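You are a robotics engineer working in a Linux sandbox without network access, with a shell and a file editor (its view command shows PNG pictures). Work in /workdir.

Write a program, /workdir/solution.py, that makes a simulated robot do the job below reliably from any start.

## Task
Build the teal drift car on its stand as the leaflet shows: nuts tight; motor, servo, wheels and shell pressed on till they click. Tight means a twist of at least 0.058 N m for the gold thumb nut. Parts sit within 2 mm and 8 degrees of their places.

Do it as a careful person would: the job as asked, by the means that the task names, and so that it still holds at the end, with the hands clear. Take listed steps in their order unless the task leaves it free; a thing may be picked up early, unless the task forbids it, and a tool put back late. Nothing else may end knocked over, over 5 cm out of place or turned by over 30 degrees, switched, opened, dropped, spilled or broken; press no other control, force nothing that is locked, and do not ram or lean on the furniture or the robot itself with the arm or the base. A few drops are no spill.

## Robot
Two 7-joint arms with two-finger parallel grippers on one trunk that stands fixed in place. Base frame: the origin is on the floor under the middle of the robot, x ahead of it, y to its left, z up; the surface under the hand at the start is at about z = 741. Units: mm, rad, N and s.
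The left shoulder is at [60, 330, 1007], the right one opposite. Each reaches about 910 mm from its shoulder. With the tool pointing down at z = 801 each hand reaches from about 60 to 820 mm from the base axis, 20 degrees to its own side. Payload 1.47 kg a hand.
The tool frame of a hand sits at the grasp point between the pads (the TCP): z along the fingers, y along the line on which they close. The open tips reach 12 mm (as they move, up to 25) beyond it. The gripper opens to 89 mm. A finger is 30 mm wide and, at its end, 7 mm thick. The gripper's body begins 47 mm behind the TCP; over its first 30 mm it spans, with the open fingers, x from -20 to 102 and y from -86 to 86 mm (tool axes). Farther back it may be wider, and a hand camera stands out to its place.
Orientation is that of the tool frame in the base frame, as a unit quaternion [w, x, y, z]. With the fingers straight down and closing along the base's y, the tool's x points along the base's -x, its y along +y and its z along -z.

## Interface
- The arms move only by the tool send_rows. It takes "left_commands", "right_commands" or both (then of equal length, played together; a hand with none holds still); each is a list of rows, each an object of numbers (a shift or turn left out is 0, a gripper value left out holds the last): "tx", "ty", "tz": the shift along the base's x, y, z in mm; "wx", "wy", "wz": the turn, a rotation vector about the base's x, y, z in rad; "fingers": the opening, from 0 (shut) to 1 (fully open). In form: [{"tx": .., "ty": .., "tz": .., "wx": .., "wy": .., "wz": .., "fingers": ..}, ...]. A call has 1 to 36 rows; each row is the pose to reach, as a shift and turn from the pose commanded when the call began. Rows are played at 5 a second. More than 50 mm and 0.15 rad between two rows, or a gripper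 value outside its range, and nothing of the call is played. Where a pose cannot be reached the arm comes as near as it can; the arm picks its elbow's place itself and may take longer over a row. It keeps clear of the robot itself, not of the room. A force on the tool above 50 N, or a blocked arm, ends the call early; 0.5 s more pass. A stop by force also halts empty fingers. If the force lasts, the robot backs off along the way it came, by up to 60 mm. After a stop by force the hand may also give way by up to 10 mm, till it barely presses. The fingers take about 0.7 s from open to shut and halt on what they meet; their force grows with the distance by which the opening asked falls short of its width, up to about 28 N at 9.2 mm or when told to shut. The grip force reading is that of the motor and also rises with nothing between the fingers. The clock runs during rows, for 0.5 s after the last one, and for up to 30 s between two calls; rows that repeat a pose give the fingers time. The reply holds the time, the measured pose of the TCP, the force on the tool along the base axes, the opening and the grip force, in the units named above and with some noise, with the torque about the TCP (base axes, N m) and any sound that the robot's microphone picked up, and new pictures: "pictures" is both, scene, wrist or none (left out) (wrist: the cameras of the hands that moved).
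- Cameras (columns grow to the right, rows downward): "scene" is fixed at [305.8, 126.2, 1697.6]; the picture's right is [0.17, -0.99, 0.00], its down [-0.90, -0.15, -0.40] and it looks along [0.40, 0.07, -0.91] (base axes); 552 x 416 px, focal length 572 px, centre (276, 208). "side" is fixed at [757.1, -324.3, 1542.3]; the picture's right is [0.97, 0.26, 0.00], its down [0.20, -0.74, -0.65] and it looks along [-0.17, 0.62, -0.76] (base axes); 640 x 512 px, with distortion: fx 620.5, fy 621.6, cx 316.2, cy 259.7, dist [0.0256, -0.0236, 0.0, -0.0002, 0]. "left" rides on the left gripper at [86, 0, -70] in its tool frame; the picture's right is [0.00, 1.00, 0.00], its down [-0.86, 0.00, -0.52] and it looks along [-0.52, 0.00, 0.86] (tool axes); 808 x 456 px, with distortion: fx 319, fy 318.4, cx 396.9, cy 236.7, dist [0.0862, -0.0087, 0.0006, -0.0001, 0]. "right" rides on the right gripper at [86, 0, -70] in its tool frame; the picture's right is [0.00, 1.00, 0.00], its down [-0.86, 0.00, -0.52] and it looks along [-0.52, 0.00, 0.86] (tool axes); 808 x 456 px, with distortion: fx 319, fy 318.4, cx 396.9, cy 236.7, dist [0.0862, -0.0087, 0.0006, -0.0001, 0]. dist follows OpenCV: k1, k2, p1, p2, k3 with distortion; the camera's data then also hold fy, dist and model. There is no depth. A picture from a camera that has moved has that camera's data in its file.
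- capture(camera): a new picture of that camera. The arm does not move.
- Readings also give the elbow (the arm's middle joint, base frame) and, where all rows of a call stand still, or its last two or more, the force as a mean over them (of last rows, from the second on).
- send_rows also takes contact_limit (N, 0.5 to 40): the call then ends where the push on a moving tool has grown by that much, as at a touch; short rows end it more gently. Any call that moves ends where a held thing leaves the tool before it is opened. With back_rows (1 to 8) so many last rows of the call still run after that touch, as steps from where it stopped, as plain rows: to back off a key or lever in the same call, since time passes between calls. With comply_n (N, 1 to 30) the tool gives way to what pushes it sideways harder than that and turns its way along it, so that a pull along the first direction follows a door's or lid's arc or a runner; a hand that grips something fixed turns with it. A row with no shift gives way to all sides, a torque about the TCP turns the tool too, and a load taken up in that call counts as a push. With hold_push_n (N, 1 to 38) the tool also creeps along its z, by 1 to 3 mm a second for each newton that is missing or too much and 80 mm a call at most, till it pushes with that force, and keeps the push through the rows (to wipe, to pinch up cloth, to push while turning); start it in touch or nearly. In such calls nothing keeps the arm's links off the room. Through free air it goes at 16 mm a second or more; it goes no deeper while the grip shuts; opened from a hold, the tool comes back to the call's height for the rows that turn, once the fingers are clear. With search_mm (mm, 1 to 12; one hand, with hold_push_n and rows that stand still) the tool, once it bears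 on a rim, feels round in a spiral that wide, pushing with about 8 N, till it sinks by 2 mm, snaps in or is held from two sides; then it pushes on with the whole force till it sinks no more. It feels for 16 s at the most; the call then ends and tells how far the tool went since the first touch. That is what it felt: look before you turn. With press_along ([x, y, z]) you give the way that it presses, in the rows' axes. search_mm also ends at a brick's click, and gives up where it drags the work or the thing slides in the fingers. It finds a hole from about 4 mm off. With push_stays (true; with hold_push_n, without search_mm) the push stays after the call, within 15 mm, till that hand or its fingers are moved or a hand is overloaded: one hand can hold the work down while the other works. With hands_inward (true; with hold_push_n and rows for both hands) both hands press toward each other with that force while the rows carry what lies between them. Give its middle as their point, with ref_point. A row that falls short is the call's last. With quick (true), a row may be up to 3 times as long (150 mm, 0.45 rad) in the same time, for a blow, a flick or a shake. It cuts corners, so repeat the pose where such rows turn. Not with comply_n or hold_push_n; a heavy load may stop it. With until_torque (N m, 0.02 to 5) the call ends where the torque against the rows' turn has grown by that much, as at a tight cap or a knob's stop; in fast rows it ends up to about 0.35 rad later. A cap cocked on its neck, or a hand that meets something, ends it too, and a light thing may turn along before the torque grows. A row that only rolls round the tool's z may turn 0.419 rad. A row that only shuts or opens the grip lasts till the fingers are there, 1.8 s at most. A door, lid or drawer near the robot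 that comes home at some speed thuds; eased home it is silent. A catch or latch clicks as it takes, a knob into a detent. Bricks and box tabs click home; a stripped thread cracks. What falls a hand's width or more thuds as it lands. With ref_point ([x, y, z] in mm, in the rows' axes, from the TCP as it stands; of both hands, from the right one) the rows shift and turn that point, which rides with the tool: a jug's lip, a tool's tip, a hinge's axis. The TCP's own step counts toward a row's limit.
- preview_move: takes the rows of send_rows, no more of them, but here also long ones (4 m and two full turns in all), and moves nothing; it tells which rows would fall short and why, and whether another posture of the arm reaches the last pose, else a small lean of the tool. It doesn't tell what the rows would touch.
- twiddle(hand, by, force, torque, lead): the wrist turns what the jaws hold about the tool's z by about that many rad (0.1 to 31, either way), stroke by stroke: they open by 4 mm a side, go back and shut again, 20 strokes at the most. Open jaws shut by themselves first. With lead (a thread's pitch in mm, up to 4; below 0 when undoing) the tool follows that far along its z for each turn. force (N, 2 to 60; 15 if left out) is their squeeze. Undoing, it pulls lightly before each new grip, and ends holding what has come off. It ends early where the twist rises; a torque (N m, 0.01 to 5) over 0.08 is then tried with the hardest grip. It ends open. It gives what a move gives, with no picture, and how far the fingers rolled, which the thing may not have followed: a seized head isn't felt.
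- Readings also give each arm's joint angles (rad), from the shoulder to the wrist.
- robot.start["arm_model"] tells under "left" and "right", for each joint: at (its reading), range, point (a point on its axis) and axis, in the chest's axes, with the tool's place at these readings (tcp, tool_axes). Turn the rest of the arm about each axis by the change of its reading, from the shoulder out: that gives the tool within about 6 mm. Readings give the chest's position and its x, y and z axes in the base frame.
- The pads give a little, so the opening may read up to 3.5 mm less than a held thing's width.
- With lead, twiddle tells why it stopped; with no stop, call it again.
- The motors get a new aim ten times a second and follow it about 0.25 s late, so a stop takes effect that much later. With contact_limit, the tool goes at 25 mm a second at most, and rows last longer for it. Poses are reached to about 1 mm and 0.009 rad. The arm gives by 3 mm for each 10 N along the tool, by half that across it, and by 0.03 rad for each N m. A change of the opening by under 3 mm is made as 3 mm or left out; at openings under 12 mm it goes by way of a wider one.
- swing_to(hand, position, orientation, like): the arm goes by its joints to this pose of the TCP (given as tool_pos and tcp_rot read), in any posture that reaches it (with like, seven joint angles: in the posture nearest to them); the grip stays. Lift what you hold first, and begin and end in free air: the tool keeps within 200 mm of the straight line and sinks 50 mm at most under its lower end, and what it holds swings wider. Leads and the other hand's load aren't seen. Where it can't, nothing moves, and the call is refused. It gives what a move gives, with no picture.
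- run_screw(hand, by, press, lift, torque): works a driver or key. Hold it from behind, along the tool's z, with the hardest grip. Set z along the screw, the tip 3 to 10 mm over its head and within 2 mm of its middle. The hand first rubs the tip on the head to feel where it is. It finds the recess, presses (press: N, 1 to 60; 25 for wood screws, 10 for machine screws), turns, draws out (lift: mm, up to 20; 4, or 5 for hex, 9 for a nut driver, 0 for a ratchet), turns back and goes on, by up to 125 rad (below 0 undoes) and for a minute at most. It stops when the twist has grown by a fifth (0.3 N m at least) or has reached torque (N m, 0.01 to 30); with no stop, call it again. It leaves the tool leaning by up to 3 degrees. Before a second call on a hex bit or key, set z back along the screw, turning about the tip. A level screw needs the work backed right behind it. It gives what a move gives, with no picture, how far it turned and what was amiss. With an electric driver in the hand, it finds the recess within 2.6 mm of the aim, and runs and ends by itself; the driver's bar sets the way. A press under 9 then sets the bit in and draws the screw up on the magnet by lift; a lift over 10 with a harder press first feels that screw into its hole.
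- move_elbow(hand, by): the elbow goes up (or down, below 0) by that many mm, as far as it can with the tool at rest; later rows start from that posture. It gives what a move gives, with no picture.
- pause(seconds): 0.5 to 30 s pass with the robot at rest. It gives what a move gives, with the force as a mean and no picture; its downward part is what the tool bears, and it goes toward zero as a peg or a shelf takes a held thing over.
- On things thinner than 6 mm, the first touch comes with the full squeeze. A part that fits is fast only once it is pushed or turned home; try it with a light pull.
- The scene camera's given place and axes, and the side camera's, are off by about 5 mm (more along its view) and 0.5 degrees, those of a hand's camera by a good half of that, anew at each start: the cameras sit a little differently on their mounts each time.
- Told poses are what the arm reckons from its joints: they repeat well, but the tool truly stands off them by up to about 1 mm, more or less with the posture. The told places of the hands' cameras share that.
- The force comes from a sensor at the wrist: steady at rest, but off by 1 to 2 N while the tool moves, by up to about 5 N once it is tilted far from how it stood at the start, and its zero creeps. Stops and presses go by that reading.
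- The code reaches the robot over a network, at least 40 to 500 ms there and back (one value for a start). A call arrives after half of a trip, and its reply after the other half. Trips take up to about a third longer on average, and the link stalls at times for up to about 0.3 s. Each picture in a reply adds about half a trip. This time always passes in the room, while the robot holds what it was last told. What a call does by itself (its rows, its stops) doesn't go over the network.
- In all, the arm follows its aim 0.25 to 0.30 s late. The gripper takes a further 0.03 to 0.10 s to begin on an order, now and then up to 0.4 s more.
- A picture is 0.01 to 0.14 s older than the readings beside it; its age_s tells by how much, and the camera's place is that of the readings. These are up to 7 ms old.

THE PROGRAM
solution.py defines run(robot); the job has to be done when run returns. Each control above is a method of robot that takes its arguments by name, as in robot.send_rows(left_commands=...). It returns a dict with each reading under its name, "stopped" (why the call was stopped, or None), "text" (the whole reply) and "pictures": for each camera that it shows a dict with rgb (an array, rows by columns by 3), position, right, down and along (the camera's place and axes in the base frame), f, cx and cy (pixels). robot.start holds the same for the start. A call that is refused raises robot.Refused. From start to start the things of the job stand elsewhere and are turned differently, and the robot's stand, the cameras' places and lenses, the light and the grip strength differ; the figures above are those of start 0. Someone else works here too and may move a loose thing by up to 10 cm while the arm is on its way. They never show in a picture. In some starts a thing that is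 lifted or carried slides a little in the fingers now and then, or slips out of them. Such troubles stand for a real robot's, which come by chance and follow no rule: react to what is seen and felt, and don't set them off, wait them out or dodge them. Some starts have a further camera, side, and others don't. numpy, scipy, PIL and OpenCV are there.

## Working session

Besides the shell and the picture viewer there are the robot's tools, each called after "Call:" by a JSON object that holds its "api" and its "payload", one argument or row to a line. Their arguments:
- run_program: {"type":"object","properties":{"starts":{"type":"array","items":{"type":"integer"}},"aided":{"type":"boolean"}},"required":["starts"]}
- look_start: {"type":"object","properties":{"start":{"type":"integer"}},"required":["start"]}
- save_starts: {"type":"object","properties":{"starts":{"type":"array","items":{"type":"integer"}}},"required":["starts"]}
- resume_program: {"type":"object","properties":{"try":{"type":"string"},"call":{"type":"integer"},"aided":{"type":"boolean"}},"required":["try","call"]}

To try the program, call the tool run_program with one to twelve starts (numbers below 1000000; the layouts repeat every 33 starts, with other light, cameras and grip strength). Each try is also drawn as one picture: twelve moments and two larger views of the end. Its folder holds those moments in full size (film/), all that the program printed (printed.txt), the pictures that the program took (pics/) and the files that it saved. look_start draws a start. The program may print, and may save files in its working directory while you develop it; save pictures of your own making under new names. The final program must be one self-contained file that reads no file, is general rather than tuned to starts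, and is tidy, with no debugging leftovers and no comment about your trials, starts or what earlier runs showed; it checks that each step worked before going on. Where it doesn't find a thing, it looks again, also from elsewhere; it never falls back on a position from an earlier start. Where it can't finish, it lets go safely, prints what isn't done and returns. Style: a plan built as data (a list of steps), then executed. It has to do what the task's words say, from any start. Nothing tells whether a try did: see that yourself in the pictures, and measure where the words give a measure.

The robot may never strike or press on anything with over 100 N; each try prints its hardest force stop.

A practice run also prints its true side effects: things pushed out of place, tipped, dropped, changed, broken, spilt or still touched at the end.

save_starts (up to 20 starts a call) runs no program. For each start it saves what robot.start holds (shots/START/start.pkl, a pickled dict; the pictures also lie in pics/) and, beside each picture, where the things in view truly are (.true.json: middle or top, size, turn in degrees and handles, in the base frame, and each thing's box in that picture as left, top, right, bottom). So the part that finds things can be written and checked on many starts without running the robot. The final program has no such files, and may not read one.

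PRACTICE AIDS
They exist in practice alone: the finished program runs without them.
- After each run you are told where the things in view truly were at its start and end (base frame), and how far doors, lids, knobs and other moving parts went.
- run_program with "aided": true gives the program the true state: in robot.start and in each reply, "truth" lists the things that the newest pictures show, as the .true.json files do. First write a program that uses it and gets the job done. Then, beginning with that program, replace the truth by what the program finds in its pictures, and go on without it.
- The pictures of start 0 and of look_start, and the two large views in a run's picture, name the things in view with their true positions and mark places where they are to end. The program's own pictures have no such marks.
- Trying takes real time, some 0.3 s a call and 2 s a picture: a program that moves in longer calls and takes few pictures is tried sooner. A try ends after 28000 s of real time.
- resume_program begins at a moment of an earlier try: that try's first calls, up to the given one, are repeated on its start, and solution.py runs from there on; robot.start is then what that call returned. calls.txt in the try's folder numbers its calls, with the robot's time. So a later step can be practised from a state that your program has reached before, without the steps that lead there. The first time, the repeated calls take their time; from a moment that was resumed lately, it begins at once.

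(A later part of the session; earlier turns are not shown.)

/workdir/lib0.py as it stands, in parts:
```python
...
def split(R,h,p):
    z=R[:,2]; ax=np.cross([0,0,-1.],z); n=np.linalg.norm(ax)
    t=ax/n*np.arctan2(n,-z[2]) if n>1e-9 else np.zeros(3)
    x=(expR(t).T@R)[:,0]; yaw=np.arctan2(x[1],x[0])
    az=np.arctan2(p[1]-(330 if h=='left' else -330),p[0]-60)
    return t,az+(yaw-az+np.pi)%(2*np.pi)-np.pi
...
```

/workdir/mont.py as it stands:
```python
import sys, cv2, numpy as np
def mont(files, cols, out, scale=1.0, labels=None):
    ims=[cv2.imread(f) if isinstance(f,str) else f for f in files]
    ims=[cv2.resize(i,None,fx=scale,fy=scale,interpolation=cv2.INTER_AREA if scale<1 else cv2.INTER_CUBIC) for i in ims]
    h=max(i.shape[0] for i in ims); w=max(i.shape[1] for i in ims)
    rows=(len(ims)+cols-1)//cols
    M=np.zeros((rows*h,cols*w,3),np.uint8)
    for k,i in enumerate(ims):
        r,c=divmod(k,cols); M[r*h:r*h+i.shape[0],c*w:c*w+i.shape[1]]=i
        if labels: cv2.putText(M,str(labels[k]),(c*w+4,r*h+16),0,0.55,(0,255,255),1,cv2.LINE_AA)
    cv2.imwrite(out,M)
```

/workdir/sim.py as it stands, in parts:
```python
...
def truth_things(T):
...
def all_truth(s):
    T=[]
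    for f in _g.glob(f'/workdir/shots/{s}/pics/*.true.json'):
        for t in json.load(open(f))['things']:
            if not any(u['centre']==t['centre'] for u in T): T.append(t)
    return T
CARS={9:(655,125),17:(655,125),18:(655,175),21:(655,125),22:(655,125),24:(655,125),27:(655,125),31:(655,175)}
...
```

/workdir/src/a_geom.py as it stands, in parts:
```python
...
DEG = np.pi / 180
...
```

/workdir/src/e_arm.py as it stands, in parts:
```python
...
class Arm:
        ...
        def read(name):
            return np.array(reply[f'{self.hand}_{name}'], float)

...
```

```bash
cd /workdir && cat src/f_plan.py
```

```text
# ---------------------------------------------------------------- the workplace

FINGERS_DOWN = np.diag([1.0, -1, -1])
HOVER = 45


@dataclass(eq=False)
class Thing:
    """Something that was seen; `held` is its pose in the tool's frame while a hand has it."""
    kind: Kind
    frame: np.ndarray
    views: list = field(default_factory=list)
    held: np.ndarray = None
    fitted: bool = False

    @property
    def middle(self):
        return apply(self.frame, self.kind.middle)

    def boxes(self):
        return Boxes(self.kind.spans, self.frame)


class Room:
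    """The stand with what is round it, and the things on the table."""
    MAT = ((-165, 185), both(340))
    STAND_HEIGHT = 55

    def __init__(self, car):
        self.car, self.level, self.things = car, car[2, 3] - self.STAND_HEIGHT, []

    def furniture(self):
        """The table, the wall, the leaflets that lean back behind the mat, and the next workplace."""
        corner = pose((*self.car[:2, 3], self.level))
        flat = [(both(900), both(1500), (-100, 0)), (both(900), (355, 500), (0, 1200)),
                ((-250, 205), (-1500, -355), (0, 50)), ((70, 170), (-450, -365), (0, 175))]
        leaning = [((0, 150), span, (0, 350)) for span in (both(190), (-900, -330))]
        return Boxes(flat, corner) + Boxes(leaning, corner @ pose((205, 0, -2), Y * 38 * DEG))

    def obstacles(self, without=None):
        others = [thing.boxes() for thing in self.things if thing is not without and thing.held is None]
        return sum(others, self.furniture() + Boxes(CHASSIS.spans, self.car))

    def mat_margin(self, place):
        """How far inside the mat's edge a place is."""
        return min(min(at - low, high - at) for at, (low, high) in zip(place - self.car[:3, 3], self.MAT))

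    def surface(self, place):
        return self.level - 2 * (self.mat_margin(place) < 0)


# ---------------------------------------------------------------- grasps and ways

@dataclass
class Stance:
    """An arm at a thing: the thing's pose, the tool's pose in the thing's frame, the tool's path from there
    to where it hovers, and the posture at that hover."""
    arm: Arm
    frame: np.ndarray
    grasp: np.ndarray
    path: np.ndarray
    joints: np.ndarray
    cost: float
    grip: Grip = None
    opening: float = WIDEST


def grasps(kind, grip, pitches, offsets):
    """Tool poses on a grip, in the part's frame, and what each costs for the part of the faces that it misses."""
    across, middle = np.eye(3)[grip.axis], grip.face.mean(0)
    poses, costs = [], []
    for side, pitch in itertools.product((1, -1) if kind.spins == 1 else (1,), pitches):
        along = rot(across * pitch * DEG) @ -Z
        axes = np.array([np.cross(side * across, along), side * across, along]).T
        face = (grip.face - middle) @ axes
        for offset, depth in itertools.product(offsets, grip.depths):
            inside = np.c_[15 - abs(face[:, 0] - offset), depth - face[:, 2]]
            share = np.mean(np.clip(inside.min(1) + 0.5, 0, 1) * np.clip((inside.sum(1) - 1) / 2, 0, 1))
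            if share > 0.3:
                poses.append(pose(middle + axes @ [offset, 0, depth - tip_depth(grip.width)], axes))
                costs.append(3 * (1 - share) + 0.05 * abs(offset))
    return np.array(poses), np.array(costs)


def hand_costs(obstacles, spans, passed, least):
    """What it costs to bring the hand through each row of poses: infinite where it has less room than `least`."""
    gaps = np.full(len(passed), 4.0)
    for k in range(passed.shape[1]):
        index = np.flatnonzero(gaps > least)
        gaps[index] = np.minimum(gaps[index], obstacles.clearance(spans, passed[index, k], 4))
    return np.where(gaps > least, 1.6 * (1 - (gaps - least) / (4 - least)) ** 3, np.inf)


def arm_costs(arm, room, tools, hovers):
    """What it costs the arm to be at each tool pose and its hover, and its posture at the hover."""
    costs, postures, furniture = np.full(len(tools), np.inf), np.zeros((len(tools), 7)), room.furniture()
    in_reach = np.ones(len(tools), bool)
    for swivel in (0, -0.4, 0.4, -0.8, 0.8, -1.2):
        index = np.flatnonzero(in_reach & (costs > abs(swivel) + 0.2))
        if not len(index):
            break
        down, there = arm.model.solve(tools[index], arm.model.seeds(tools[index], swivel))
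        up, above = arm.model.solve(hovers[index], down, 6)
        gap = np.minimum(arm.model.clearance(down, furniture), arm.model.clearance(up, furniture))
        bend = np.minimum(down[:, 3], up[:, 3])
        cost = (abs(swivel) + np.clip(1 - (gap - 14) / 10, 0, 1) + 4 * np.maximum(abs(down[:, 6]) - 2.7, 0)
                + 3 * np.maximum(0.85 - bend, 0))
        better = there & above & (gap > 14) & (cost < costs[index])
        costs[index[better]], postures[index[better]], in_reach[index] = cost[better], up[better], bend > STRAIGHT
    return costs, postures


def stances(arm, room, thing, frames, grasp_poses, costs, spans, way=None, window=0.5):
    """The stances for a thing at one of these poses and in one of these grasps, down to `window` behind the best.

    `way` holds the shifts by which the thing leaves a seat; without it the thing is on the table.
    """
    tools = (frames[None] @ grasp_poses[:, None]).reshape(-1, 4, 4)
    tilt = np.arccos(np.clip(-tools[:, 2, 2], -1, 1))
    totals = np.repeat(costs, len(frames)) + np.where(tilt < 95 * DEG, 1.2 * tilt + 1.5 * tilt ** 2, np.inf)
    order, obstacles, found = np.argsort(totals)[:np.isfinite(totals).sum()], room.obstacles(thing), []
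    for index in np.split(order, range(300, len(order), 300)):
        if not len(index) or totals[index[0]] > min([stance.cost for stance in found], default=np.inf) + window:
            break
        passed = np.repeat(tools[index, None], 4 if way is None else len(way) + 1, 1)
        back = unit(Z * 0.3 - tools[index, None, :3, 2])
        passed[:, 1:, :3, 3] += Z * 12 + back * [[0], [16], [HOVER - 12]] if way is None else way
        totals[index] += hand_costs(obstacles, spans, passed, 0.8 if way is None else 0.3)
        index, passed = index[np.isfinite(totals[index])], passed[np.isfinite(totals[index])]
        extra, postures = arm_costs(arm, room, passed[:, 0], passed[:, -1])
        found += [Stance(arm, frames[k % len(frames)], grasp_poses[k // len(frames)], path, joints, totals[k] + more)
                  for k, path, joints, more in zip(index, passed, postures, extra) if np.isfinite(more)]
    return sorted(found, key=lambda stance: stance.cost)


def cheapest_grasps(found):
    """The different grasps among these stances, each with its least cost."""
    best = {}
    for stance in found:
        best.setdefault(stance.grasp.tobytes(), stance)
    return np.array([s.grasp for s in best.values()]).reshape(-1, 4, 4), np.array([s.cost for s in best.values()])


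def route(arm, room, goal, joints, load=None):
    """Poses and postures to swing through so that the arm, the hand and its load keep clear."""
    obstacles, furniture = room.obstacles(), room.furniture()
    spans = hand_spans(min(arm.width, arm.opening), max(arm.width, arm.opening))

    def gaps(postures):
        tools = arm.model.forward(postures)[0]
        gap = obstacles.clearance(spans, tools)
        if load is not None:
            gap = np.minimum(gap, obstacles.clearance(load.kind.spans, tools @ load.held))
        return np.minimum(gap, 1.5 * arm.model.clearance(postures, furniture))

    def raised(frame, posture):
        inward = unit((arm.model.shoulder - frame[:3, 3]) * [1, 1, 0])
        frames = [shifted(frame, by) for by in (50 * Z + 10 * inward, 120 * Z + 40 * inward)]
        high = pose((480, 0.55 * arm.model.shoulder[1], room.level + 250), frame[:3, :3])
        frames = np.array(frames + [high, pose(high[:3, 3], FINGERS_DOWN)])
        postures, there = arm.model.solve(frames, np.vstack([[posture] * 3, arm.model.seeds(frames[3:], 0)]), 25)
        return list(zip(frames[there], postures[there]))

    nodes = [(arm.tool, arm.joints), (goal, joints)]
    nodes += raised(*nodes[0]) + raised(*nodes[1])
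    margins = np.minimum(gaps(np.array([posture for _, posture in nodes])) - 2, 16)
    queue, done = [(0, [0])], set()
    while queue:
        length, path = heapq.heappop(queue)
        here = path[-1]
        if here in done:
            continue
        if len(path) > 1:
            postures = np.linspace(nodes[path[-2]][1], nodes[here][1], 25)
            tools = arm.model.forward(postures)[0][:, :3, 3]
            allowed = [margins[end] + 0.3 * np.linalg.norm(tools - nodes[end][0][:3, 3], axis=1) for end in (0, 1)]
            if (gaps(postures) < np.minimum(np.minimum(*allowed), 16)).any():
                continue
        if here == 1:
            return [nodes[k] for k in path[1:]]
        done.add(here)
        for k in set(range(len(nodes))) - done:
            heapq.heappush(queue, (length + 0.5 + abs(nodes[k][1] - nodes[here][1]).max(), path + [k]))
    raise Trouble('no clear way for the arm')


@dataclass
class Seat:
    """Where a part goes, in the car's frame: the way out of it, how far out the part first meets it,
    the grasps to consider, and how far short of it the fingers may let go."""
    kind: Kind
    frame: np.ndarray
    entry: float
    out: np.ndarray = field(default_factory=lambda: Z)
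    pitches: tuple = tuple(range(-50, 51, 10))
    offsets: tuple = (0, -3, 3, -6, 6, -9, 9)
    short: float = 0

    def way(self, car):
        """The shifts by which the part comes off, the last one to where it hovers."""
        clear = self.out * (self.entry + 2.5)
        lift = Z * (22 if self.out[2] else 34)
        return np.array([clear / 2, clear, clear + lift / 2, clear + lift]) @ car[:3, :3].T


def seat_stances(arm, room, thing, seat, grasp_poses, costs, width, window=0.5):
    frames = room.car @ shifted(seat.frame, seat.out * seat.short) @ thing.kind.turns()
    return stances(arm, room, thing, frames, grasp_poses, costs, hand_spans(width, width + 5), seat.way(room.car), window)


def take_stances(arm, room, thing, grip, grasp_poses, costs, window=0.5):
    """The ways to take a thing where it lies by one of these grasps, best first."""
    found = []
    for spare, penalty in ((12, 0), (6, 0.7)):
        opening = min(grip.width + spare, WIDEST)
        options = stances(arm, room, thing, thing.frame @ thing.kind.turns(), grasp_poses, costs + penalty,
                          hand_spans(grip.width, opening), window=window)
        found += [replace(stance, grip=grip, opening=opening) for stance in options]
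    return sorted(found, key=lambda stance: stance.cost)


def fitting_grasps(arm, room, thing, seat):
    """The grasps with which the part can be put on its seat, and their costs."""
    grip = thing.kind.grips[0]
    poses, costs = grasps(thing.kind, grip, seat.pitches, seat.offsets)
    return cheapest_grasps(seat_stances(arm, room, thing, seat, poses, costs, grip.width, 2.5))


def free_spots(room, thing):
    """Places in front of the stand with much room round them, best first."""
    spots = np.array([(x, y, 0) for x in range(430, 660, 15) for y in range(-190, 190, 15)], float)
    spots += [0, room.car[1, 3], room.level + 25]
    size = np.linalg.norm(np.ptp(thing.kind.shape.corners, axis=0)[:2]) / 2
    others = sum([other.boxes() for other in room.things if other is not thing], Boxes(CHASSIS.spans, room.car))
    gaps = others.distance(spots).min(1) - size
    margins = np.array([room.mat_margin(spot) for spot in spots])
    costs = (np.maximum(70 - gaps, 0) / 12 + 0.5 * (margins < 0) + 3 * (abs(margins) < size + 6)
             + np.linalg.norm(spots[:, :2] - thing.middle[:2], axis=1) / 400)
    chosen = []
    for k in np.argsort(costs):
        if gaps[k] > 15 and all(np.linalg.norm(spots[k] - spot) > 60 for spot, _ in chosen):
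            chosen.append((spots[k], costs[k]))
    return [(np.array([*spot[:2], room.surface(spot)]), cost) for spot, cost in chosen[:6]]


def laid(kind, rest, place, yaw):
    """The pose of a thing that lies in that way with its middle over the place."""
    turn = rot(Z * yaw) @ rest
    return pose(place - (turn @ kind.middle) * [1, 1, 0] - Z * (kind.shape.corners @ turn[2]).min(), turn)


def relocations(arms, room, thing, rest):
    """Pairs of stances to take a thing where it lies and to lay it on a free spot in that way, best first."""
    spots, pairs = free_spots(room, thing), []
    frames = np.array([laid(thing.kind, rest, place, yaw * DEG) for place, _ in spots for yaw in range(0, 360, 45)])
    for arm, grip in itertools.product(arms, thing.kind.grips):
        poses, costs = grasps(thing.kind, grip, range(-180, 180, 10), (0, -5, 5, -10, 10))
        penalty = (not arm.calibrated) + 0.3 * (arm is not arms[0])
        takes = take_stances(arm, room, thing, grip, poses, costs + penalty, 1.5)
        for take in takes[:40:4]:
            if pairs and take.cost > min(pair[0] for pair in pairs):
                break
            for (_, cost), there in zip(spots, np.split(frames, len(spots))):
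                lays = stances(arm, room, thing, there, take.grasp[None], np.array([cost]),
                               hand_spans(grip.width, take.opening))
                turned = [0.25 * gap(take.frame, lay.frame)[1] for lay in lays]
                pairs += [(take.cost + lay.cost + turn, take, lay) for lay, turn in zip(lays, turned)]
    return [pair[1:] for pair in sorted(pairs, key=lambda pair: pair[0])]
```

```bash
cd /workdir && cat dev0.py dev1.py exp.py build.sh dv.py L.py
```

```text
# ---- development layer
import pickle, time, os, sys, traceback
np.set_printoptions(precision=2, suppress=True, linewidth=220)


class Spy:
    def __init__(self, robot):
        self.real, self.log, self.count, self.truth = robot, [], 0, robot.start.get('truth')
        self.start, self.Refused = robot.start, robot.Refused
        self.known = {}

    def __getattr__(self, name):
        def call(**kw):
            reply = getattr(self.real, name)(**kw)
            self.count += 1
            self.log.append((name, kw, {k: v for k, v in reply.items() if k != 'pictures'}))
            if reply.get('truth'):
                self.truth = reply['truth']
            for k, v in reply.items():
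                if 'sound' in k or 'heard' in k or 'micro' in k:
                    print('   SOUND', self.count, k, v)
            self.last = reply
            return reply
        return call

    def save(self):
        pickle.dump(self.log, open('log.pkl', 'wb'))


def truth_things(T):
    K={'controller':CONTROLLER,'battery':BATTERY,'bumper':BUMPER,'deck':DECK,'motor':MOTOR,'servo':SERVO,'nut':NUT,'rack':RACK,'kit wheel':WHEEL,'shell':SHELL}
    out=[];car=None
    for t in T:
        c=np.array(t['centre'],float); yaw=t['yaw']*DEG; z=t['foot_top_z'][0]
        if 'chassis' in t['name']: car=pose((c[0],c[1],z)); continue
        k=next((v for n,v in K.items() if n in t['name']),None)
        if k is None or k is RACK or 'start' in t['name'] or 'rest' in t['name']: continue
        if k in (DECK,SHELL,RACK): yaw+=np.pi/2
        f=pose((c[0],c[1],z),Z*yaw)
        if k is MOTOR: f=f@pose((-2.2,0,0))
        if k is WHEEL: f=pose(c,rot(Z*yaw)@rot(-X*np.pi/2))
        out.append(Thing(k,f))
        if k is DECK: out.append(Thing(REST,shifted(f,-11.05*Z)))
    for sg in (1,-1):
        w=[t for t in out if t.kind is WHEEL and t.frame[1,2]*sg>0]
        if len(w)==2: out.append(Thing(RACK,pose((w[0].frame[:3,3]+w[1].frame[:3,3])/2-16*Z,Z*heading(w[0].frame[:3,0]))))
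    return car,out


def true_room(s):
    import glob, json
    T=[]
    for f in glob.glob(f'/workdir/shots/{s%33}/pics/*.true.json'):
        for t in json.load(open(f))['things']:
            if not any(u['centre']==t['centre'] for u in T): T.append(t)
    CARS={9:(655,125),17:(655,125),18:(655,175),21:(655,125),22:(655,125),24:(655,125),27:(655,125),31:(655,175)}
    car,th=truth_things(T)
    if car is None: car=pose((*CARS[s%33],797))
    room=Room(car); room.things=th
    return room


def start_number():
    return int(os.getcwd().split('start')[-1].split('_')[0])


def fmt(frame):
    return f'{frame[:3,3]} {rotvec(frame)/DEG}'


def keep(view, tag, **extra):
    keep.n = getattr(keep, 'n', 0) + 1
    pickle.dump(dict(rgb=view.rgb, told=view.told, frame=view.frame, tool=view.tool, focal=view.focal, centre=view.centre, dist=view.dist, tag=tag, **extra), open(f'view{keep.n:03d}.pkl', 'wb'))


def state(job):
    kinds = {k.name: k for k in globals().values() if isinstance(k, Kind)}
    th = job.room.things
    return dict(car=job.room.car, level=job.room.level, things=[(t.kind.name, t.frame, t.held, t.fitted) for t in th],
                arms={a.hand: dict(mount=a.mount, calibrated=a.calibrated, bias=a.bias, aim=a.aim, opening=a.opening, zero=a.zero, load=th.index(a.load) if a.load else None) for a in (job.left, job.right)},
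                model=job.robot.start['arm_model'], count=job.robot.count)


def checkpoint(job, tag):
    print('CHECKPOINT', tag, 'call', job.robot.count)
    pickle.dump(state(job), open(f'state_{tag}.pkl', 'wb'))


def restore(robot, path):
    st = pickle.load(open(path, 'rb'))
    robot.start = dict(robot.start, arm_model=st['model']); robot.count = st['count']
    robot.start['chest position'] = [0, 0, 1007]
    job = Job(robot)
    kinds = {k.name: k for k in globals().values() if isinstance(k, Kind)}
    job.room = Room(st['car']); job.room.level = st['level']
    job.room.things = [Thing(kinds[n], f, held=h, fitted=ft) for n, f, h, ft in st['things']]
    for a in (job.left, job.right):
        d = st['arms'][a.hand]
        for k, v in d.items(): setattr(a, k, v)
        a.load = None if d['load'] is None else job.room.things[d['load']]
        a.note(robot.start)
    return job


def spot(x,y=0,z=FLOOR,yaw=-90): return pose((x,y,z),Z*yaw*DEG)
SEATS=[Seat(MOTOR,spot(62.47),3.5),Seat(SERVO,spot(-32.07),3.5),Seat(CONTROLLER,spot(12.9),3.5),Seat(BATTERY,spot(-5.6),3.5),Seat(BUMPER,spot(-67.55),11),
 Seat(DECK,spot(np.mean(STUDS),0,SHOULDER,0),10,offsets=(0,),short=1.2)]+[Seat(NUT,spot(x,0,15.2),8.2,pitches=(0,),offsets=(0,)) for x in STUDS]+\
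 [Seat(WHEEL,pose((x,s*26,AXLE_Z),-s*X*np.pi/2),6,s*Y,tuple(range(-130,131,10)),(0,-4,4,-8,8,-10,10)) for s in (1,-1) for x in AXLES]+[Seat(SHELL,spot(-.6,0,9.5,0),8,offsets=(0,-8,8))]


def dev_take(job, thing, st, squeeze=10):
    arm = st.arm
    arm.grip(st.opening)
    job.travel(arm, st.path[-1], st.joints)
    thing.frame = st.frame
    v = arm.look(); f, share = job.refit_lying(thing, v)
    print(' hover fit', step_between(thing.frame, f), share); thing.frame = f; keep(v, 'hover', kind=thing.kind.name, at=f)
    path = thing.frame @ inv(st.frame) @ st.path
    arm.move(path[2], path[1])
    v = arm.look(); f, share = job.refit_lying(thing, v, 1)
    print(' near fit', step_between(thing.frame, f), share); thing.frame = f; keep(v, 'near', kind=thing.kind.name, at=f)
    path = thing.frame @ inv(st.frame) @ st.path
    arm.tare()
    arm.move(path[0], speed=20, contact_limit=4)
    print(' down', arm.stopped, step_between(path[0], arm.tool), arm.force)
    arm.grip(st.grip.width - squeeze)
    print(' closed', arm.width, 'of', st.grip.width, job.robot.last[arm.hand + '_grip_force'], arm.force)
    v = arm.look(); f, share = job.refit_lying(thing, v, 2)
    print(' gripped fit', step_between(thing.frame, f), share); thing.frame = f; keep(v, 'gripped', kind=thing.kind.name, at=f)
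    thing.held, arm.load = inv(v.tool) @ f, thing
    print(' held vs plan', step_between(np.eye(4), thing.held @ st.grasp), fmt(thing.held))
    arm.move(*path[1:], speed=60)
    v = arm.look(); h, share = job.refit_held(thing, v, (1, 0.3, 1, 0.5, 2, 0.5))
    print(' lifted fit', step_between(np.eye(4), h @ inv(thing.held)), h[:3,3]-thing.held[:3,3], share, arm.width); keep(v, 'lifted', kind=thing.kind.name, at=v.tool @ h)


def dev_hover(job, arm, thing, seat, grasp, width):
    st = seat_stances(arm, job.room, thing, seat, grasp[None], np.zeros(1), width)[0]
    local = inv(job.room.car) @ st.frame
    local[:3, 3] -= seat.out * seat.short
    job.travel(arm, st.path[-1], st.joints)
    way = seat.way(job.room.car)
    car = job.room.car
    for k in (1, 1):
        v = arm.look(); h, share = job.refit_held(thing, v, (1, 0.3, 1, 0.5, 2, 0.5))
        car, cs = job.refit_car(v)
        print(' seat held', h[:3,3]-thing.held[:3,3], step_between(thing.held, h)[3:], share, 'car', step_between(job.room.car, car), cs); keep(v, 'seat', kind=thing.kind.name, at=v.tool @ h, car=car)
        goal = car @ local @ inv(thing.held)
        arm.move(shifted(goal, way[k]), speed=40)
    return car, local, goal


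def dev_press(job, thing, seat, point, most=32):
    arm = job.left
    arm.grip(0)
    tip = tip_depth(0)
    poses = np.array([pose(np.array(point) + Z * (tip - 0.5), rot(Z * yaw * DEG) @ FINGERS_DOWN) @ pose((off, 0, 0)) for yaw in range(0, 360, 15) for off in (0, -3, 3, -6, 6)])
    st = stances(arm, job.room, thing, thing.frame[None], poses, np.tile([0, .2, .2, .5, .5], 24), hand_spans(0, 0), np.array([5, 12, 25])[:, None] * Z)[0]
    print(' press stance', fmt(st.grasp), st.cost)
    job.travel(arm, st.path[-1], st.joints)
    arm.look()
    arm.move(st.path[1]); arm.tare()
    arm.move(shifted(st.path[0], -Z), speed=8, contact_limit=3)
    base = arm.tool
    def show(tag): print('  ', tag, 'tip off', arm.tool[:3, 3] - st.path[0][:3, 3] - 0.5 * Z, 'F', arm.force, 'aim', arm.aim[:3, 3] - arm.tool[:3, 3], rotvec(arm.tool @ inv(base)) * 100, arm.stopped and 'stop')
    show('touch')
    for push in [3] + list(range(8, most + 1, 4)) + [3]:
        arm.lean(-Z * push, base); show(f'push {push}')
    arm.move(base, st.path[-1], speed=30)


def dev_result(job, thing):
    v = job.left.look(); f, share = fit_edges([v], thing.kind.shape, thing.frame, (1, 1, 1, 2, 2, 2), job.screens(v, thing))
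    car, cs = job.refit_car(v)
    print(' result', fmt(inv(car) @ f), share, cs); keep(v, 'result', kind=thing.kind.name, at=f, car=car)


def dev_seat(job, seat, pushes=(3, 6), thing=None, release=True):
    arm = job.left
    thing = thing or next(t for t in job.room.things if t.kind is seat.kind and not t.fitted and (seat.kind is not WHEEL or t.frame[1, 2] * seat.out[1] > 0))
    print('==', thing.kind.name)
    P, C = fitting_grasps(arm, job.room, thing, seat)
    st = take_stances(arm, job.room, thing, seat.kind.grips[0], P, C)[0]
    dev_take(job, thing, st)
    car, local, goal = dev_hover(job, arm, thing, seat, st.grasp, st.grip.width)
    checkpoint(job, f'over{SEATS.index(seat)}')
    def show(tag):
        print('  ', tag, 'part off seat', (inv(car) @ arm.tool @ thing.held)[:3, 3] - local[:3, 3], 'F', arm.force, 'w', arm.width, arm.stopped and 'stop')
    arm.tare(); show('over')
    arm.move(shifted(goal, seat.out * (seat.short or -2)), speed=8, contact_limit=3); show('touch')
    for push in pushes:
        arm.lean(-seat.out * push, goal); show(f'push {push}')
    v = arm.look(); keep(v, 'pressed', kind=thing.kind.name, at=v.tool @ thing.held, car=car)
    if pushes: arm.lean(0 * Z, goal); show('eased')
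    if release:
        arm.grip(st.grip.width + 5)
        thing.frame, thing.held, thing.fitted, arm.load = job.room.car @ local, None, True, None
        arm.move(shifted(arm.aim, Z * 35), speed=40)
        dev_result(job, thing)
    return thing


SEATS = [type('S', (Seat,), {'__eq__': lambda a, b: a is b})(**s.__dict__) for s in SEATS]

def run(robot):
    robot = Spy(robot)
    try:
        job = Job(robot); job.room = true_room(start_number())
        views = job.survey()
        for v in views: keep(v, 'survey')
        print('mount', step_between(np.eye(4), job.left.mount), job.room.level, 'car', fmt(job.room.car))
        for t in job.room.things: t.frame = shifted(t.frame, Z * (job.room.level - 742))
        checkpoint(job, 'survey')
        arm = job.left
        for n, seat in enumerate(SEATS[:6]):
            thing = dev_seat(job, seat, () if n == 5 else (3, 3, 6))
            if n < 2:
                dev_press(job, thing, seat, (0, 0, 15.85) if n == 0 else (2, 0, 14.27)); dev_result(job, thing)
            checkpoint(job, f'done{n}')
        thing = dev_seat(job, SEATS[6], (2, 2), release=False)
        checkpoint(job, 'nut_on')
    except Exception:
        traceback.print_exc(file=sys.stdout)
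    robot.save()
#!/bin/bash
# build.sh [dev files...] -> solution.py
cd /workdir; cat src/*.py "$@" > solution.py
exec(open('L.py').read())
KINDS={k.name:k for k in list(globals().values()) if isinstance(k,Kind)}
def rdir(run): return _g.glob(f'/workdir/runs/{run:03d}_*')[0] if isinstance(run,int) else run
def loadv(f):
    d=pickle.load(open(f,'rb')); v=View.__new__(View); v.__dict__.update(d); v.size=np.array(v.rgb.shape[1::-1]); v.cache={}; v.screens=[]; v.file=f; return v
def kept(run): return [loadv(f) for f in sorted(_g.glob(rdir(run)+'/view*.pkl'))]
def over(v,items,sc=3,pad=14,g=0.7,around=None,dots=True):
    L=[]
    for sh,T in items:
        idx,o=sh.seen_edges(apply(inv(T),v.eye)); P=apply(T,sh.points[idx]); m=v.shows(P); L.append((v.project(P)[m],o[m]))
    px=L[0][0] if around is None else v.project(around)
    if len(px)==0: return np.zeros((10,10,3),np.uint8)
    lo=np.maximum(px.min(0)-pad,0).astype(int); hi=np.minimum(px.max(0)+pad,v.size).astype(int)
    im=cv2.resize(gam(v.rgb[lo[1]:hi[1],lo[0]:hi[0],::-1],g),None,fx=sc,fy=sc,interpolation=cv2.INTER_CUBIC)
    for k,(px,oo) in enumerate(L if dots else []):
        for p,o in zip(px,oo): cv2.circle(im,tuple((((p-lo+.5)*sc-.5)*16).astype(int)),10,((0,255,0) if o else (0,255,255)) if k==0 else (255,0,255),-1,cv2.LINE_AA,4)
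    return im
def sheet(V,cols=4,sc=3,pad=14,out='v/m.png',car=False,dots=True):
    mont([over(v,[(KINDS[v.kind].shape,v.at)]+([(CHASSIS.shape,v.car)] if car and hasattr(v,'car') else []),sc,pad,dots=dots) for v in V],cols,out,labels=[v.file[-7:-4]+' '+v.tag for v in V])
def log(run): return pickle.load(open(rdir(run)+'/log.pkl','rb'))
import glob as _g, time, pickle, sys
for _f in sorted(_g.glob('/workdir/src/*.py')): exec(compile(open(_f).read(),_f,'exec'))
from util import shots, bgr, gam, mont
np.set_printoptions(precision=2,suppress=True,linewidth=200)
```

View /workdir/start0/pics/000_left.png

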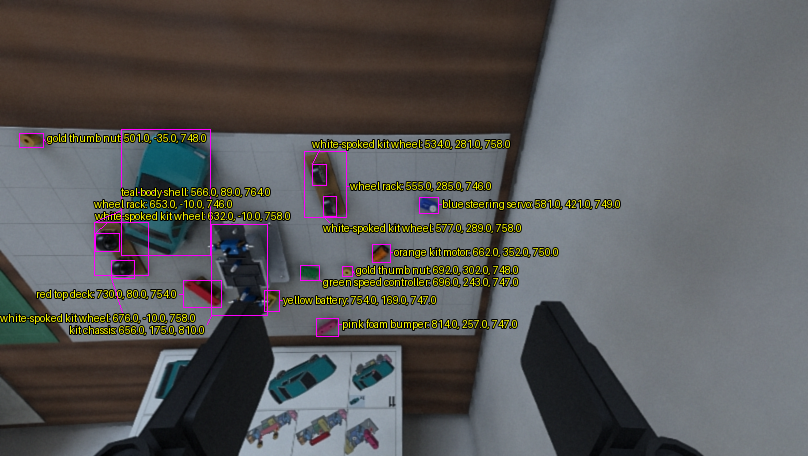

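View /workdir/start0/pics/000_scene.png

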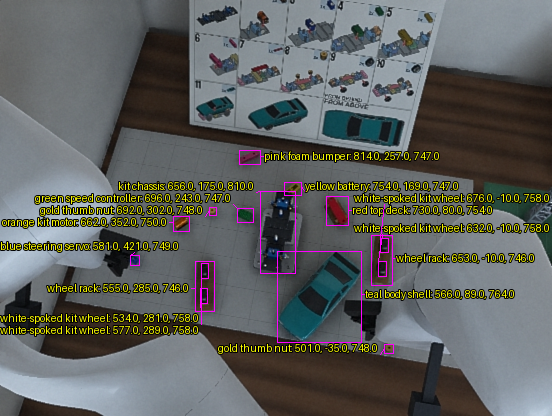

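```bash
cd /workdir && ls runs runs/014*/ && cat runs/014*/printed.txt | tail -60 && cat shots/2/pics/*left.true.json | head -60; cat util.py sim.py
```

```text
runs:
003_start0
004_start1
005_start9
006_start9
007_start27
008_start9
009_start9
010_start9
011_start9
012_start10
013_start43
014_start2

runs/014_start2/:
calls.txt
film
film.png
log.pkl
pics
printed.txt
solution.py
state_done0.pkl
state_done1.pkl
state_done2.pkl
state_done3.pkl
state_done4.pkl
state_done5.pkl
state_nut_on.pkl
state_over0.pkl
state_over1.pkl
state_over2.pkl
state_over3.pkl
state_over4.pkl
state_over5.pkl
state_over6.pkl
state_survey.pkl
view001.pkl
view002.pkl
view003.pkl
view004.pkl
view005.pkl
view006.pkl
view007.pkl
view008.pkl
view009.pkl
view010.pkl
view011.pkl
view012.pkl
view013.pkl
view014.pkl
view015.pkl
view016.pkl
view017.pkl
view018.pkl
view019.pkl
view020.pkl
view021.pkl
view022.pkl
view023.pkl
view024.pkl
view025.pkl
view026.pkl
view027.pkl
view028.pkl
view029.pkl
view030.pkl
view031.pkl
view032.pkl
view033.pkl
view034.pkl
view035.pkl
view036.pkl
view037.pkl
view038.pkl
view039.pkl
view040.pkl
view041.pkl
view042.pkl
view043.pkl
view044.pkl
view045.pkl
view046.pkl
view047.pkl
view048.pkl
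view049.pkl
view050.pkl
view051.pkl
view052.pkl
view053.pkl
view054.pkl
view055.pkl
view056.pkl
view057.pkl
view058.pkl
view059.pkl
view060.pkl
view061.pkl
view062.pkl
view063.pkl
CHECKPOINT over3 call 140
   over part off seat [-0.13  0.27  5.84] F [0. 0. 0.] w 42.8 None
   touch part off seat [ 0.6  -0.02  1.44] F [-0.2  0.   0.4] w 42.8 stop
   push 3 part off seat [0.73 0.18 1.34] F [ 0.3 -0.8  2.6] w 42.8 None
   push 3 part off seat [0.32 0.18 1.36] F [0.4 0.4 3.6] w 42.8 None
   push 6 part off seat [0.35 0.19 1.35] F [0.3 0.  5.6] w 42.8 None
   eased part off seat [0.04 0.28 1.58] F [-0.3  0.2  0.7] w 42.8 None
 result [-3.62 -0.36  3.53] [ -0.41   0.07 -89.77] 0.7156862745098039 0.6910211267605634
CHECKPOINT done3 call 149
== bumper
 hover fit [ 0.43 -0.2  -0.04 -0.    0.   -0.12] 0.7922077922077922
 near fit [ 0.06 -0.39  0.    0.02 -0.    0.34] 0.7922077922077922
 down None [-0.04  0.39 -0.07 -0.22  0.24 -0.12] [-0.2 -0.3  0.2]
 closed 42.0 of 41.9 25.0 [ 0.  -0.1  0.2]
 gripped fit [ 0.52 -1.36  0.08  0.01  0.04  3.4 ] 0.610738255033557
 held vs plan [-1.35  0.25 -0.27 -0.57 -0.26 -3.33] [ 2.43  0.28 27.47] [-124.25 -120.12   10.7 ]
 lifted fit [ 0.12 -0.3  -0.4   0.16  1.14 -0.12] [ 0.43 -0.35 -0.43] 0.6573426573426573 42.0
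 seat held [ 0.37 -0.15 -0.25] [0.89 0.03 0.01] 0.6503496503496503 car [ 0.09  0.23  0.01  0.01 -0.02 -0.54] 0.6687116564417178
 seat held [ 0.46 -0.2  -0.35] [0.97 0.08 0.05] 0.6783216783216783 car [ 0.35  0.2   0.11  0.03 -0.02 -0.41] 0.6629032258064517
CHECKPOINT over4 call 166
   over part off seat [-0.47  0.3  13.01] F [0. 0. 0.] w 42.0 None
   touch part off seat [-0.27  0.01  9.31] F [-0.5  0.2  0.1] w 42.0 stop
   push 3 part off seat [-0.67  0.31  8.81] F [-0.9 -0.2  2.6] w 42.0 None
   push 3 part off seat [-1.17  0.07  8.31] F [-1.3  0.8  2.9] w 42.0 None
   push 6 part off seat [-2.58  0.72  4.42] F [ 1.2 -0.9  0. ] w 42.0 None
   eased part off seat [-2.82  0.65  4.22] F [ 0.1 -0.1  0.1] w 42.0 None
 result [-67.91   0.24   1.65] [  0.23  -0.53 -89.49] 0.8137931034482758 0.705982905982906
CHECKPOINT done4 call 175
== top deck
 hover fit [-0.02 -0.68  0.11 -0.   -0.11 -0.99] 0.8722222222222222
 near fit [-0.11 -0.02  0.08 -0.01 -0.13  0.15] 0.8166666666666667
 down None [ 0.14  0.07 -0.12  0.08 -0.2  -0.17] [ 0.2 -0.1  0. ]
 closed 5.9 of 16 0.0 [ 0.5 -0.2  2.6]
 gripped fit [ 0.01  0.35  0.04 -0.01 -0.11 -1.16] 0.7840909090909091
 held vs plan [-0.61  0.13  1.79  0.01 -0.34  1.13] [-0.69  0.13 26.94] [ -1.01 179.8    0.01]
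 lifted fit [-0.27  0.02 -0.15  0.    0.15  0.01] [-0.23  0.02 -0.15] 0.0 5.9
 seat held [-0.26 -0.01 -0.25] [ 0.   -0.14  0.01] 0.0 car [ 0.18 -0.19  0.12  0.02  0.08 -0.87] 0.601593625498008
 seat held [-0.38 -0.14 -0.18] [0.01 0.29 0.08] 0.0 car [ 0.1   0.1   0.05 -0.02  0.1  -1.06] 0.6638655462184874
CHECKPOINT over5 call 192
   over part off seat [ 0.24  0.2  12.01] F [0. 0. 0.] w 5.9 None
   touch part off seat [-0.05 -0.27  1.11] F [-0.1 -0.1  0. ] w 5.9 None
 result [ 3.54  0.2  13.54] [   0.33   -0.04 -179.64] 0.0 0.6476510067114094
CHECKPOINT done5 call 197
== nut
 hover fit [ 0.43  0.62 -0.04 -0.   -0.01  0.  ] 0.972972972972973
 near fit [ 0.13 -0.24 -0.05  0.01  0.02 -0.  ] 0.9864864864864865
 down None [-0.5   0.62  0.53  0.16 -0.12  0.42] [ 0.2  0.1 -0.1]
 closed 13.2 of 12.8 27.0 [0.  0.1 0. ]
 gripped fit [ 0.94 -0.61  0.01  0.01  0.02 -0.  ] 0.9152542372881356
 held vs plan [-0.08  0.27 -0.14 -0.12  0.28 -0.48] [-0.    0.31 28.96] [-127.54 -126.93    0.25]
 lifted fit [ 0.07  0.04 -0.12  0.07 -0.15 -0.  ] [ 0.03  0.02 -0.12] 0.8472222222222222 13.2
 seat held [-0.03  0.04  0.08] [0.33 0.05 0.  ] 0.8611111111111112 car [-0.57  0.24 -0.08  0.09 -0.19 -1.08] 0.7181425485961123
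 seat held [-0.05  0.04  0.09] [0.37 0.03 0.  ] 0.8611111111111112 car [-0.04 -0.03  0.33  0.1  -0.21 -1.  ] 0.7222222222222222
CHECKPOINT over6 call 212
   over part off seat [ 0.05 -0.05 10.66] F [0. 0. 0.] w 13.2 None
   touch part off seat [ 0.32 -0.43  4.06] F [-0.1 -0.1  0.4] w 12.9 stop
   push 2 part off seat [ 0.16 -0.37  4.06] F [ 1.4 -1.8  2. ] w 12.9 None
   push 2 part off seat [ 0.14 -0.71  3.96] F [-0.1  0.7  3. ] w 12.9 None
   eased part off seat [ 0.43 -1.31  4.61] F [-0.2  0.3 -0.8] w 12.9 None
CHECKPOINT nut_on call 217
{"time_s": 0.0, "things": [{"name": "green speed controller", "centre": [432.0, 151.0, 745.0], "size": [26.0, 15.0, 11.0], "yaw": -16.0, "tilt": 0, "foot_top_z": [740.0, 751.0], "box": [114, 124, 142, 154]}, {"name": "yellow battery", "centre": [513.0, 244.0, 747.0], "size": [43.0, 15.0, 11.0], "yaw": -61.0, "tilt": 0, "foot_top_z": [742.0, 753.0], "box": [222, 197, 261, 225]}, {"name": "pink foam bumper", "centre": [765.0, 465.0, 747.0], "size": [42.0, 10.0, 10.0], "yaw": -36.0, "tilt": 0, "foot_top_z": [742.0, 752.0], "box": [408, 341, 428, 362]}, {"name": "red top deck", "centre": [680.0, 72.0, 754.0], "size": [16.0, 56.0, 2.0], "yaw": -120.0, "tilt": 0, "foot_top_z": [753.0, 755.0], "box": [131, 304, 152, 333]}, {"name": "orange kit motor", "centre": [550.0, 140.0, 750.0], "size": [28.0, 15.0, 16.0], "yaw": -116.0, "tilt": 0, "foot_top_z": [742.0, 758.0], "box": [145, 228, 178, 249]}, {"name": "blue steering servo", "centre": [663.0, 284.0, 749.0], "size": [23.0, 11.0, 14.0], "yaw": 61.0, "tilt": 0, "foot_top_z": [742.0, 756.0], "box": [285, 297, 305, 313]}, {"name": "gold thumb nut", "centre": [759.0, 369.0, 748.0], "size": [13.0, 13.0, 12.0], "yaw": 22.0, "tilt": 0, "foot_top_z": [742.0, 754.0], "box": [354, 344, 363, 355]}, {"name":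 "gold thumb nut", "centre": [448.0, -11.0, 746.0], "size": [13.0, 13.0, 12.0], "yaw": 179.0, "tilt": 0, "foot_top_z": [740.0, 752.0], "box": [-56, 143, -27, 159]}, {"name": "white-spoked kit wheel", "centre": [563.0, 345.0, 758.0], "size": [25.0, 25.0, 9.0], "yaw": -12.0, "tilt": 90, "foot_top_z": [745.0, 772.0], "box": [324, 241, 335, 261]}, {"name": "white-spoked kit wheel", "centre": [606.0, 335.0, 758.0], "size": [25.0, 25.0, 9.0], "yaw": -12.0, "tilt": 90, "foot_top_z": [745.0, 772.0], "box": [320, 268, 331, 288]}, {"name": "white-spoked kit wheel", "centre": [590.0, 13.0, 758.0], "size": [25.0, 25.0, 9.0], "yaw": -176.0, "tilt": 90, "foot_top_z": [745.0, 772.0], "box": [40, 259, 71, 280]}, {"name": "white-spoked kit wheel", "centre": [634.0, 16.0, 758.0], "size": [25.0, 25.0, 9.0], "yaw": -176.0, "tilt": 90, "foot_top_z": [745.0, 772.0], "box": [63, 286, 90, 307]}, {"name": "teal body shell", "centre": [779.0, 237.0, 764.0], "size": [62.0, 156.0, 44.0], "yaw": 178.0, "tilt": 0, "foot_top_z": [742.0, 786.0], "box": [258, 342, 327, 388]}, {"name": "wheel rack", "centre": [583.0, 340.0, 746.0], "size": [30.0, 88.0, 9.0], "yaw": -102.0, "tilt": 0, "foot_top_z": [742.0, 751.0], "box": [315, 228, 345, 285]}, {"name": "wheel rack", "centre": [611.0, 14.0, 746.0], "size": [30.0, 88.0, 9.0], "yaw": -86.0, "tilt": 0, "foot_top_z": [742.0, 751.0], "box": [42, 246, 109, 304]}, {"name": "kit chassis", "centre": [655.0, 175.0, 810.0], "size": [50.0, 145.0, 26.0], "yaw": -90.0, "tilt": 0, "foot_top_z": [797.0, 823.0], "box": [158, 284, 209, 345]}]}import pickle,glob,cv2,numpy as np
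from mont import mont
def shots(run):
    d=glob.glob(f'/workdir/runs/{run:03d}_*')[0]
    return [pickle.load(open(f,'rb')) for f in sorted(glob.glob(d+'/shot*.pkl'),key=lambda f:int(f.split('shot')[-1][:-4]))]
def bgr(s): return np.ascontiguousarray((s['pic']['rgb'] if 'pic' in s else s['rgb'])[:,:,::-1])
def gam(im,g=0.6): return (255*(im/255.)**g).astype(np.uint8)
exec(open('L.py').read())
import json
def truth_things(T):
    K={'controller':CONTROLLER,'battery':BATTERY,'bumper':BUMPER,'deck':DECK,'motor':MOTOR,'servo':SERVO,'nut':NUT,'rack':RACK,'kit wheel':WHEEL,'shell':SHELL}
    out=[];car=None
    for t in T:
        c=np.array(t['centre'],float); yaw=t['yaw']*DEG; z=t['foot_top_z'][0]
        if 'chassis' in t['name']: car=pose((c[0],c[1],z)); continue
        k=next((v for n,v in K.items() if n in t['name']),None)
        if k is None or k is RACK or 'start' in t['name'] or 'rest' in t['name']: continue
        if k in (DECK,SHELL,RACK): yaw+=np.pi/2
        f=pose((c[0],c[1],z),Z*yaw)
        if k is MOTOR: f=f@pose((-2.2,0,0))
        if k is WHEEL: f=pose(c,rot(Z*yaw)@rot(-X*np.pi/2))
        out.append(Thing(k,f))
        if k is DECK: out.append(Thing(REST,shifted(f,-11.05*Z)))
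    for sg in (1,-1):
        w=[t for t in out if t.kind is WHEEL and t.frame[1,2]*sg>0]
        if len(w)==2: out.append(Thing(RACK,pose((w[0].frame[:3,3]+w[1].frame[:3,3])/2-16*Z,Z*heading(w[0].frame[:3,0]))))
    return car,out
def all_truth(s):
    T=[]
    for f in _g.glob(f'/workdir/shots/{s}/pics/*.true.json'):
        for t in json.load(open(f))['things']:
            if not any(u['centre']==t['centre'] for u in T): T.append(t)
    return T
CARS={9:(655,125),17:(655,125),18:(655,175),21:(655,125),22:(655,125),24:(655,125),27:(655,125),31:(655,175)}
def setup(s):
    st=pickle.load(open(f'/workdir/shots/{s}/start.pkl','rb'))
    class R: start=st
    car,th=truth_things(all_truth(s))
    if car is None: car=pose((*CARS[s%33],797))
    room=Room(car); room.things=th
    return room,Arm(R,'left'),Arm(R,'right')
def spot(x,y=0,z=FLOOR,yaw=-90): return pose((x,y,z),Z*yaw*DEG)
SEATS=[Seat(MOTOR,spot(62.47),3.5),Seat(SERVO,spot(-32.07),3.5),Seat(CONTROLLER,spot(12.9),3.5),Seat(BATTERY,spot(-5.6),3.5),Seat(BUMPER,spot(-67.55),11),
 Seat(DECK,spot(np.mean(STUDS),0,SHOULDER,0),10,offsets=(0,),short=1.2)]+[Seat(NUT,spot(x,0,15.2),8.2,pitches=(0,),offsets=(0,)) for x in STUDS]+\
 [Seat(WHEEL,pose((x,s*26,AXLE_Z),-s*X*np.pi/2),6,s*Y,tuple(range(-130,131,10)),(0,-4,4,-8,8,-10,10)) for s in (1,-1) for x in AXLES]+[Seat(SHELL,spot(-.6,0,9.5,0),8,offsets=(0,-8,8))]
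def describe(arm,take,thing,seat,room):
    g=take.grasp; grip=take.grip; loc=(grip.face.mean(0)-g[:3,3])@g[:3,:3]
    st=seat_stances(arm,room,thing,seat,g[None],np.zeros(1),grip.width)[0]
    til=lambda T:np.degrees(np.arccos(-T[2,2]))
    return f"cost {take.cost:.1f} off {-loc[0]:.0f} depth {tip_depth(grip.width)-loc[2]:.1f} open {take.opening-grip.width:.0f} | pick tilt {til(take.path[0]):.0f} q3 {take.joints[2]:.1f} | seat tilt {til(st.path[0]):.0f} cam {heading(st.path[0][:3,0])/DEG:.0f} c {st.cost:.1f} q4 {st.joints[3]:.2f}"
if __name__=='__main__':
  for s in map(int,sys.argv[1:]):
    room,L,Rr=setup(s); print('start',s,room.car[:3,3])
    for seat in SEATS:
        t0=time.time(); c=[t for t in room.things if t.kind is seat.kind and not t.fitted]
        if seat.kind is WHEEL: c=[t for t in c if t.frame[1,2]*seat.out[1]>0]
        if not c: print('  missing',seat.kind.name); continue
        th=c[0]; P,C=fitting_grasps(L,room,th,seat)
        tk=take_stances(L,room,th,seat.kind.grips[0],P,C) if len(P) else []
        print(' ',seat.kind.name[:7].ljust(7),th.frame[:2,3].round(),len(P),f'{C[0]:.1f}' if len(P) else '',describe(L,tk[0],th,seat,room) if tk else 'NONE',f'{time.time()-t0:.1f}s')
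        if not tk or tk[0].cost>C[0]+2.5:
            t0=time.time(); L.calibrated=True; pr=relocations([L,Rr],room,th,np.eye(3)) if th.kind is not WHEEL else []
            if pr:
                a,b=pr[0]; print('       relocate',a.arm.hand,'grip',a.grip.axis,f'cost {a.cost:.1f} tilt {np.degrees(np.arccos(-a.path[0][2,2])):.0f} q3 {a.joints[2]:.1f} to',b.frame[:3,3].round(),f'{b.cost:.1f} {time.time()-t0:.1f}s')
            else: print('       NO RELOCATION',f'{time.time()-t0:.1f}s')
        th.frame=room.car@seat.frame; th.fitted=True
```

```bash
cd /workdir && grep CHECK runs/014*/printed.txt; cat > t.py <<'E'
exec(open('sim.py').read().split("if __name__")[0])
for s in range(33):
    T=all_truth(s); car,th=truth_things(T)
    cx,cy=(CARS[s] if car is None else car[:2,3])
    for t in T:
        if any(n in t['name'] for n in ('chassis','wheel','rest','start')) and 'rack' not in t['name']: continue
        c=np.array(t['centre']); y=t['yaw']*DEG; a,b=np.array(t['size'][:2])/2
        ex=abs(a*np.cos(y))+abs(b*np.sin(y))
        m1=c[0]-(cx-165); m2=cx+185-c[0]
        m=min(m1,m2)
        if abs(m)<ex+3 or t['tilt']: print(s,t['name'],'margin %.1f ext %.1f'%(m,ex),'tilt',t['tilt'],t['foot_top_z'],t['size'], 'near' if m1<m2 else 'far')
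E
python3 t.py
```

```text
CHECKPOINT survey call 13
CHECKPOINT over0 call 30
CHECKPOINT done0 call 55
CHECKPOINT over1 call 72
CHECKPOINT done1 call 97
CHECKPOINT over2 call 114
CHECKPOINT done2 call 123
CHECKPOINT over3 call 140
CHECKPOINT done3 call 149
CHECKPOINT over4 call 166
CHECKPOINT done4 call 175
CHECKPOINT over5 call 192
CHECKPOINT done5 call 197
CHECKPOINT over6 call 212
CHECKPOINT nut_on call 217
0 teal body shell margin 75.0 ext 82.8 tilt 0 [742.0, 786.0] [62.0, 156.0, 44.0] near
5 gold thumb nut margin -5.0 ext 9.2 tilt 0 [740.0, 752.0] [13.0, 13.0, 12.0] far
7 teal body shell margin 54.0 ext 79.2 tilt 0 [742.0, 786.0] [62.0, 156.0, 44.0] near
9 yellow battery margin 9.0 ext 22.3 tilt 0 [742.0, 753.0] [43.0, 15.0, 11.0] near
11 pink foam bumper margin -11.0 ext 18.6 tilt 4 [740.0, 753.0] [42.0, 10.0, 10.0] near
14 pink foam bumper margin 1.0 ext 14.3 tilt 0 [742.0, 752.0] [42.0, 10.0, 10.0] near
16 green speed controller margin 12.0 ext 11.7 tilt 0 [742.0, 753.0] [26.0, 15.0, 11.0] near
20 teal body shell margin 28.0 ext 72.4 tilt 0 [742.0, 786.0] [62.0, 156.0, 44.0] near
21 teal body shell margin 57.0 ext 73.9 tilt 0 [742.0, 786.0] [62.0, 156.0, 44.0] near
29 yellow battery margin 2.0 ext 22.7 tilt 0 [742.0, 753.0] [43.0, 15.0, 11.0] near
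29 teal body shell margin 57.0 ext 83.8 tilt 0 [742.0, 786.0] [62.0, 156.0, 44.0] far
30 teal body shell margin -32.0 ext 50.1 tilt 2 [740.0, 786.0] [62.0, 156.0, 44.0] near
31 teal body shell margin 84.0 ext 83.9 tilt 0 [742.0, 786.0] [62.0, 156.0, 44.0] near
32 teal body shell margin -46.0 ext 79.2 tilt 0 [740.0, 784.0] [62.0, 156.0, 44.0] near
```

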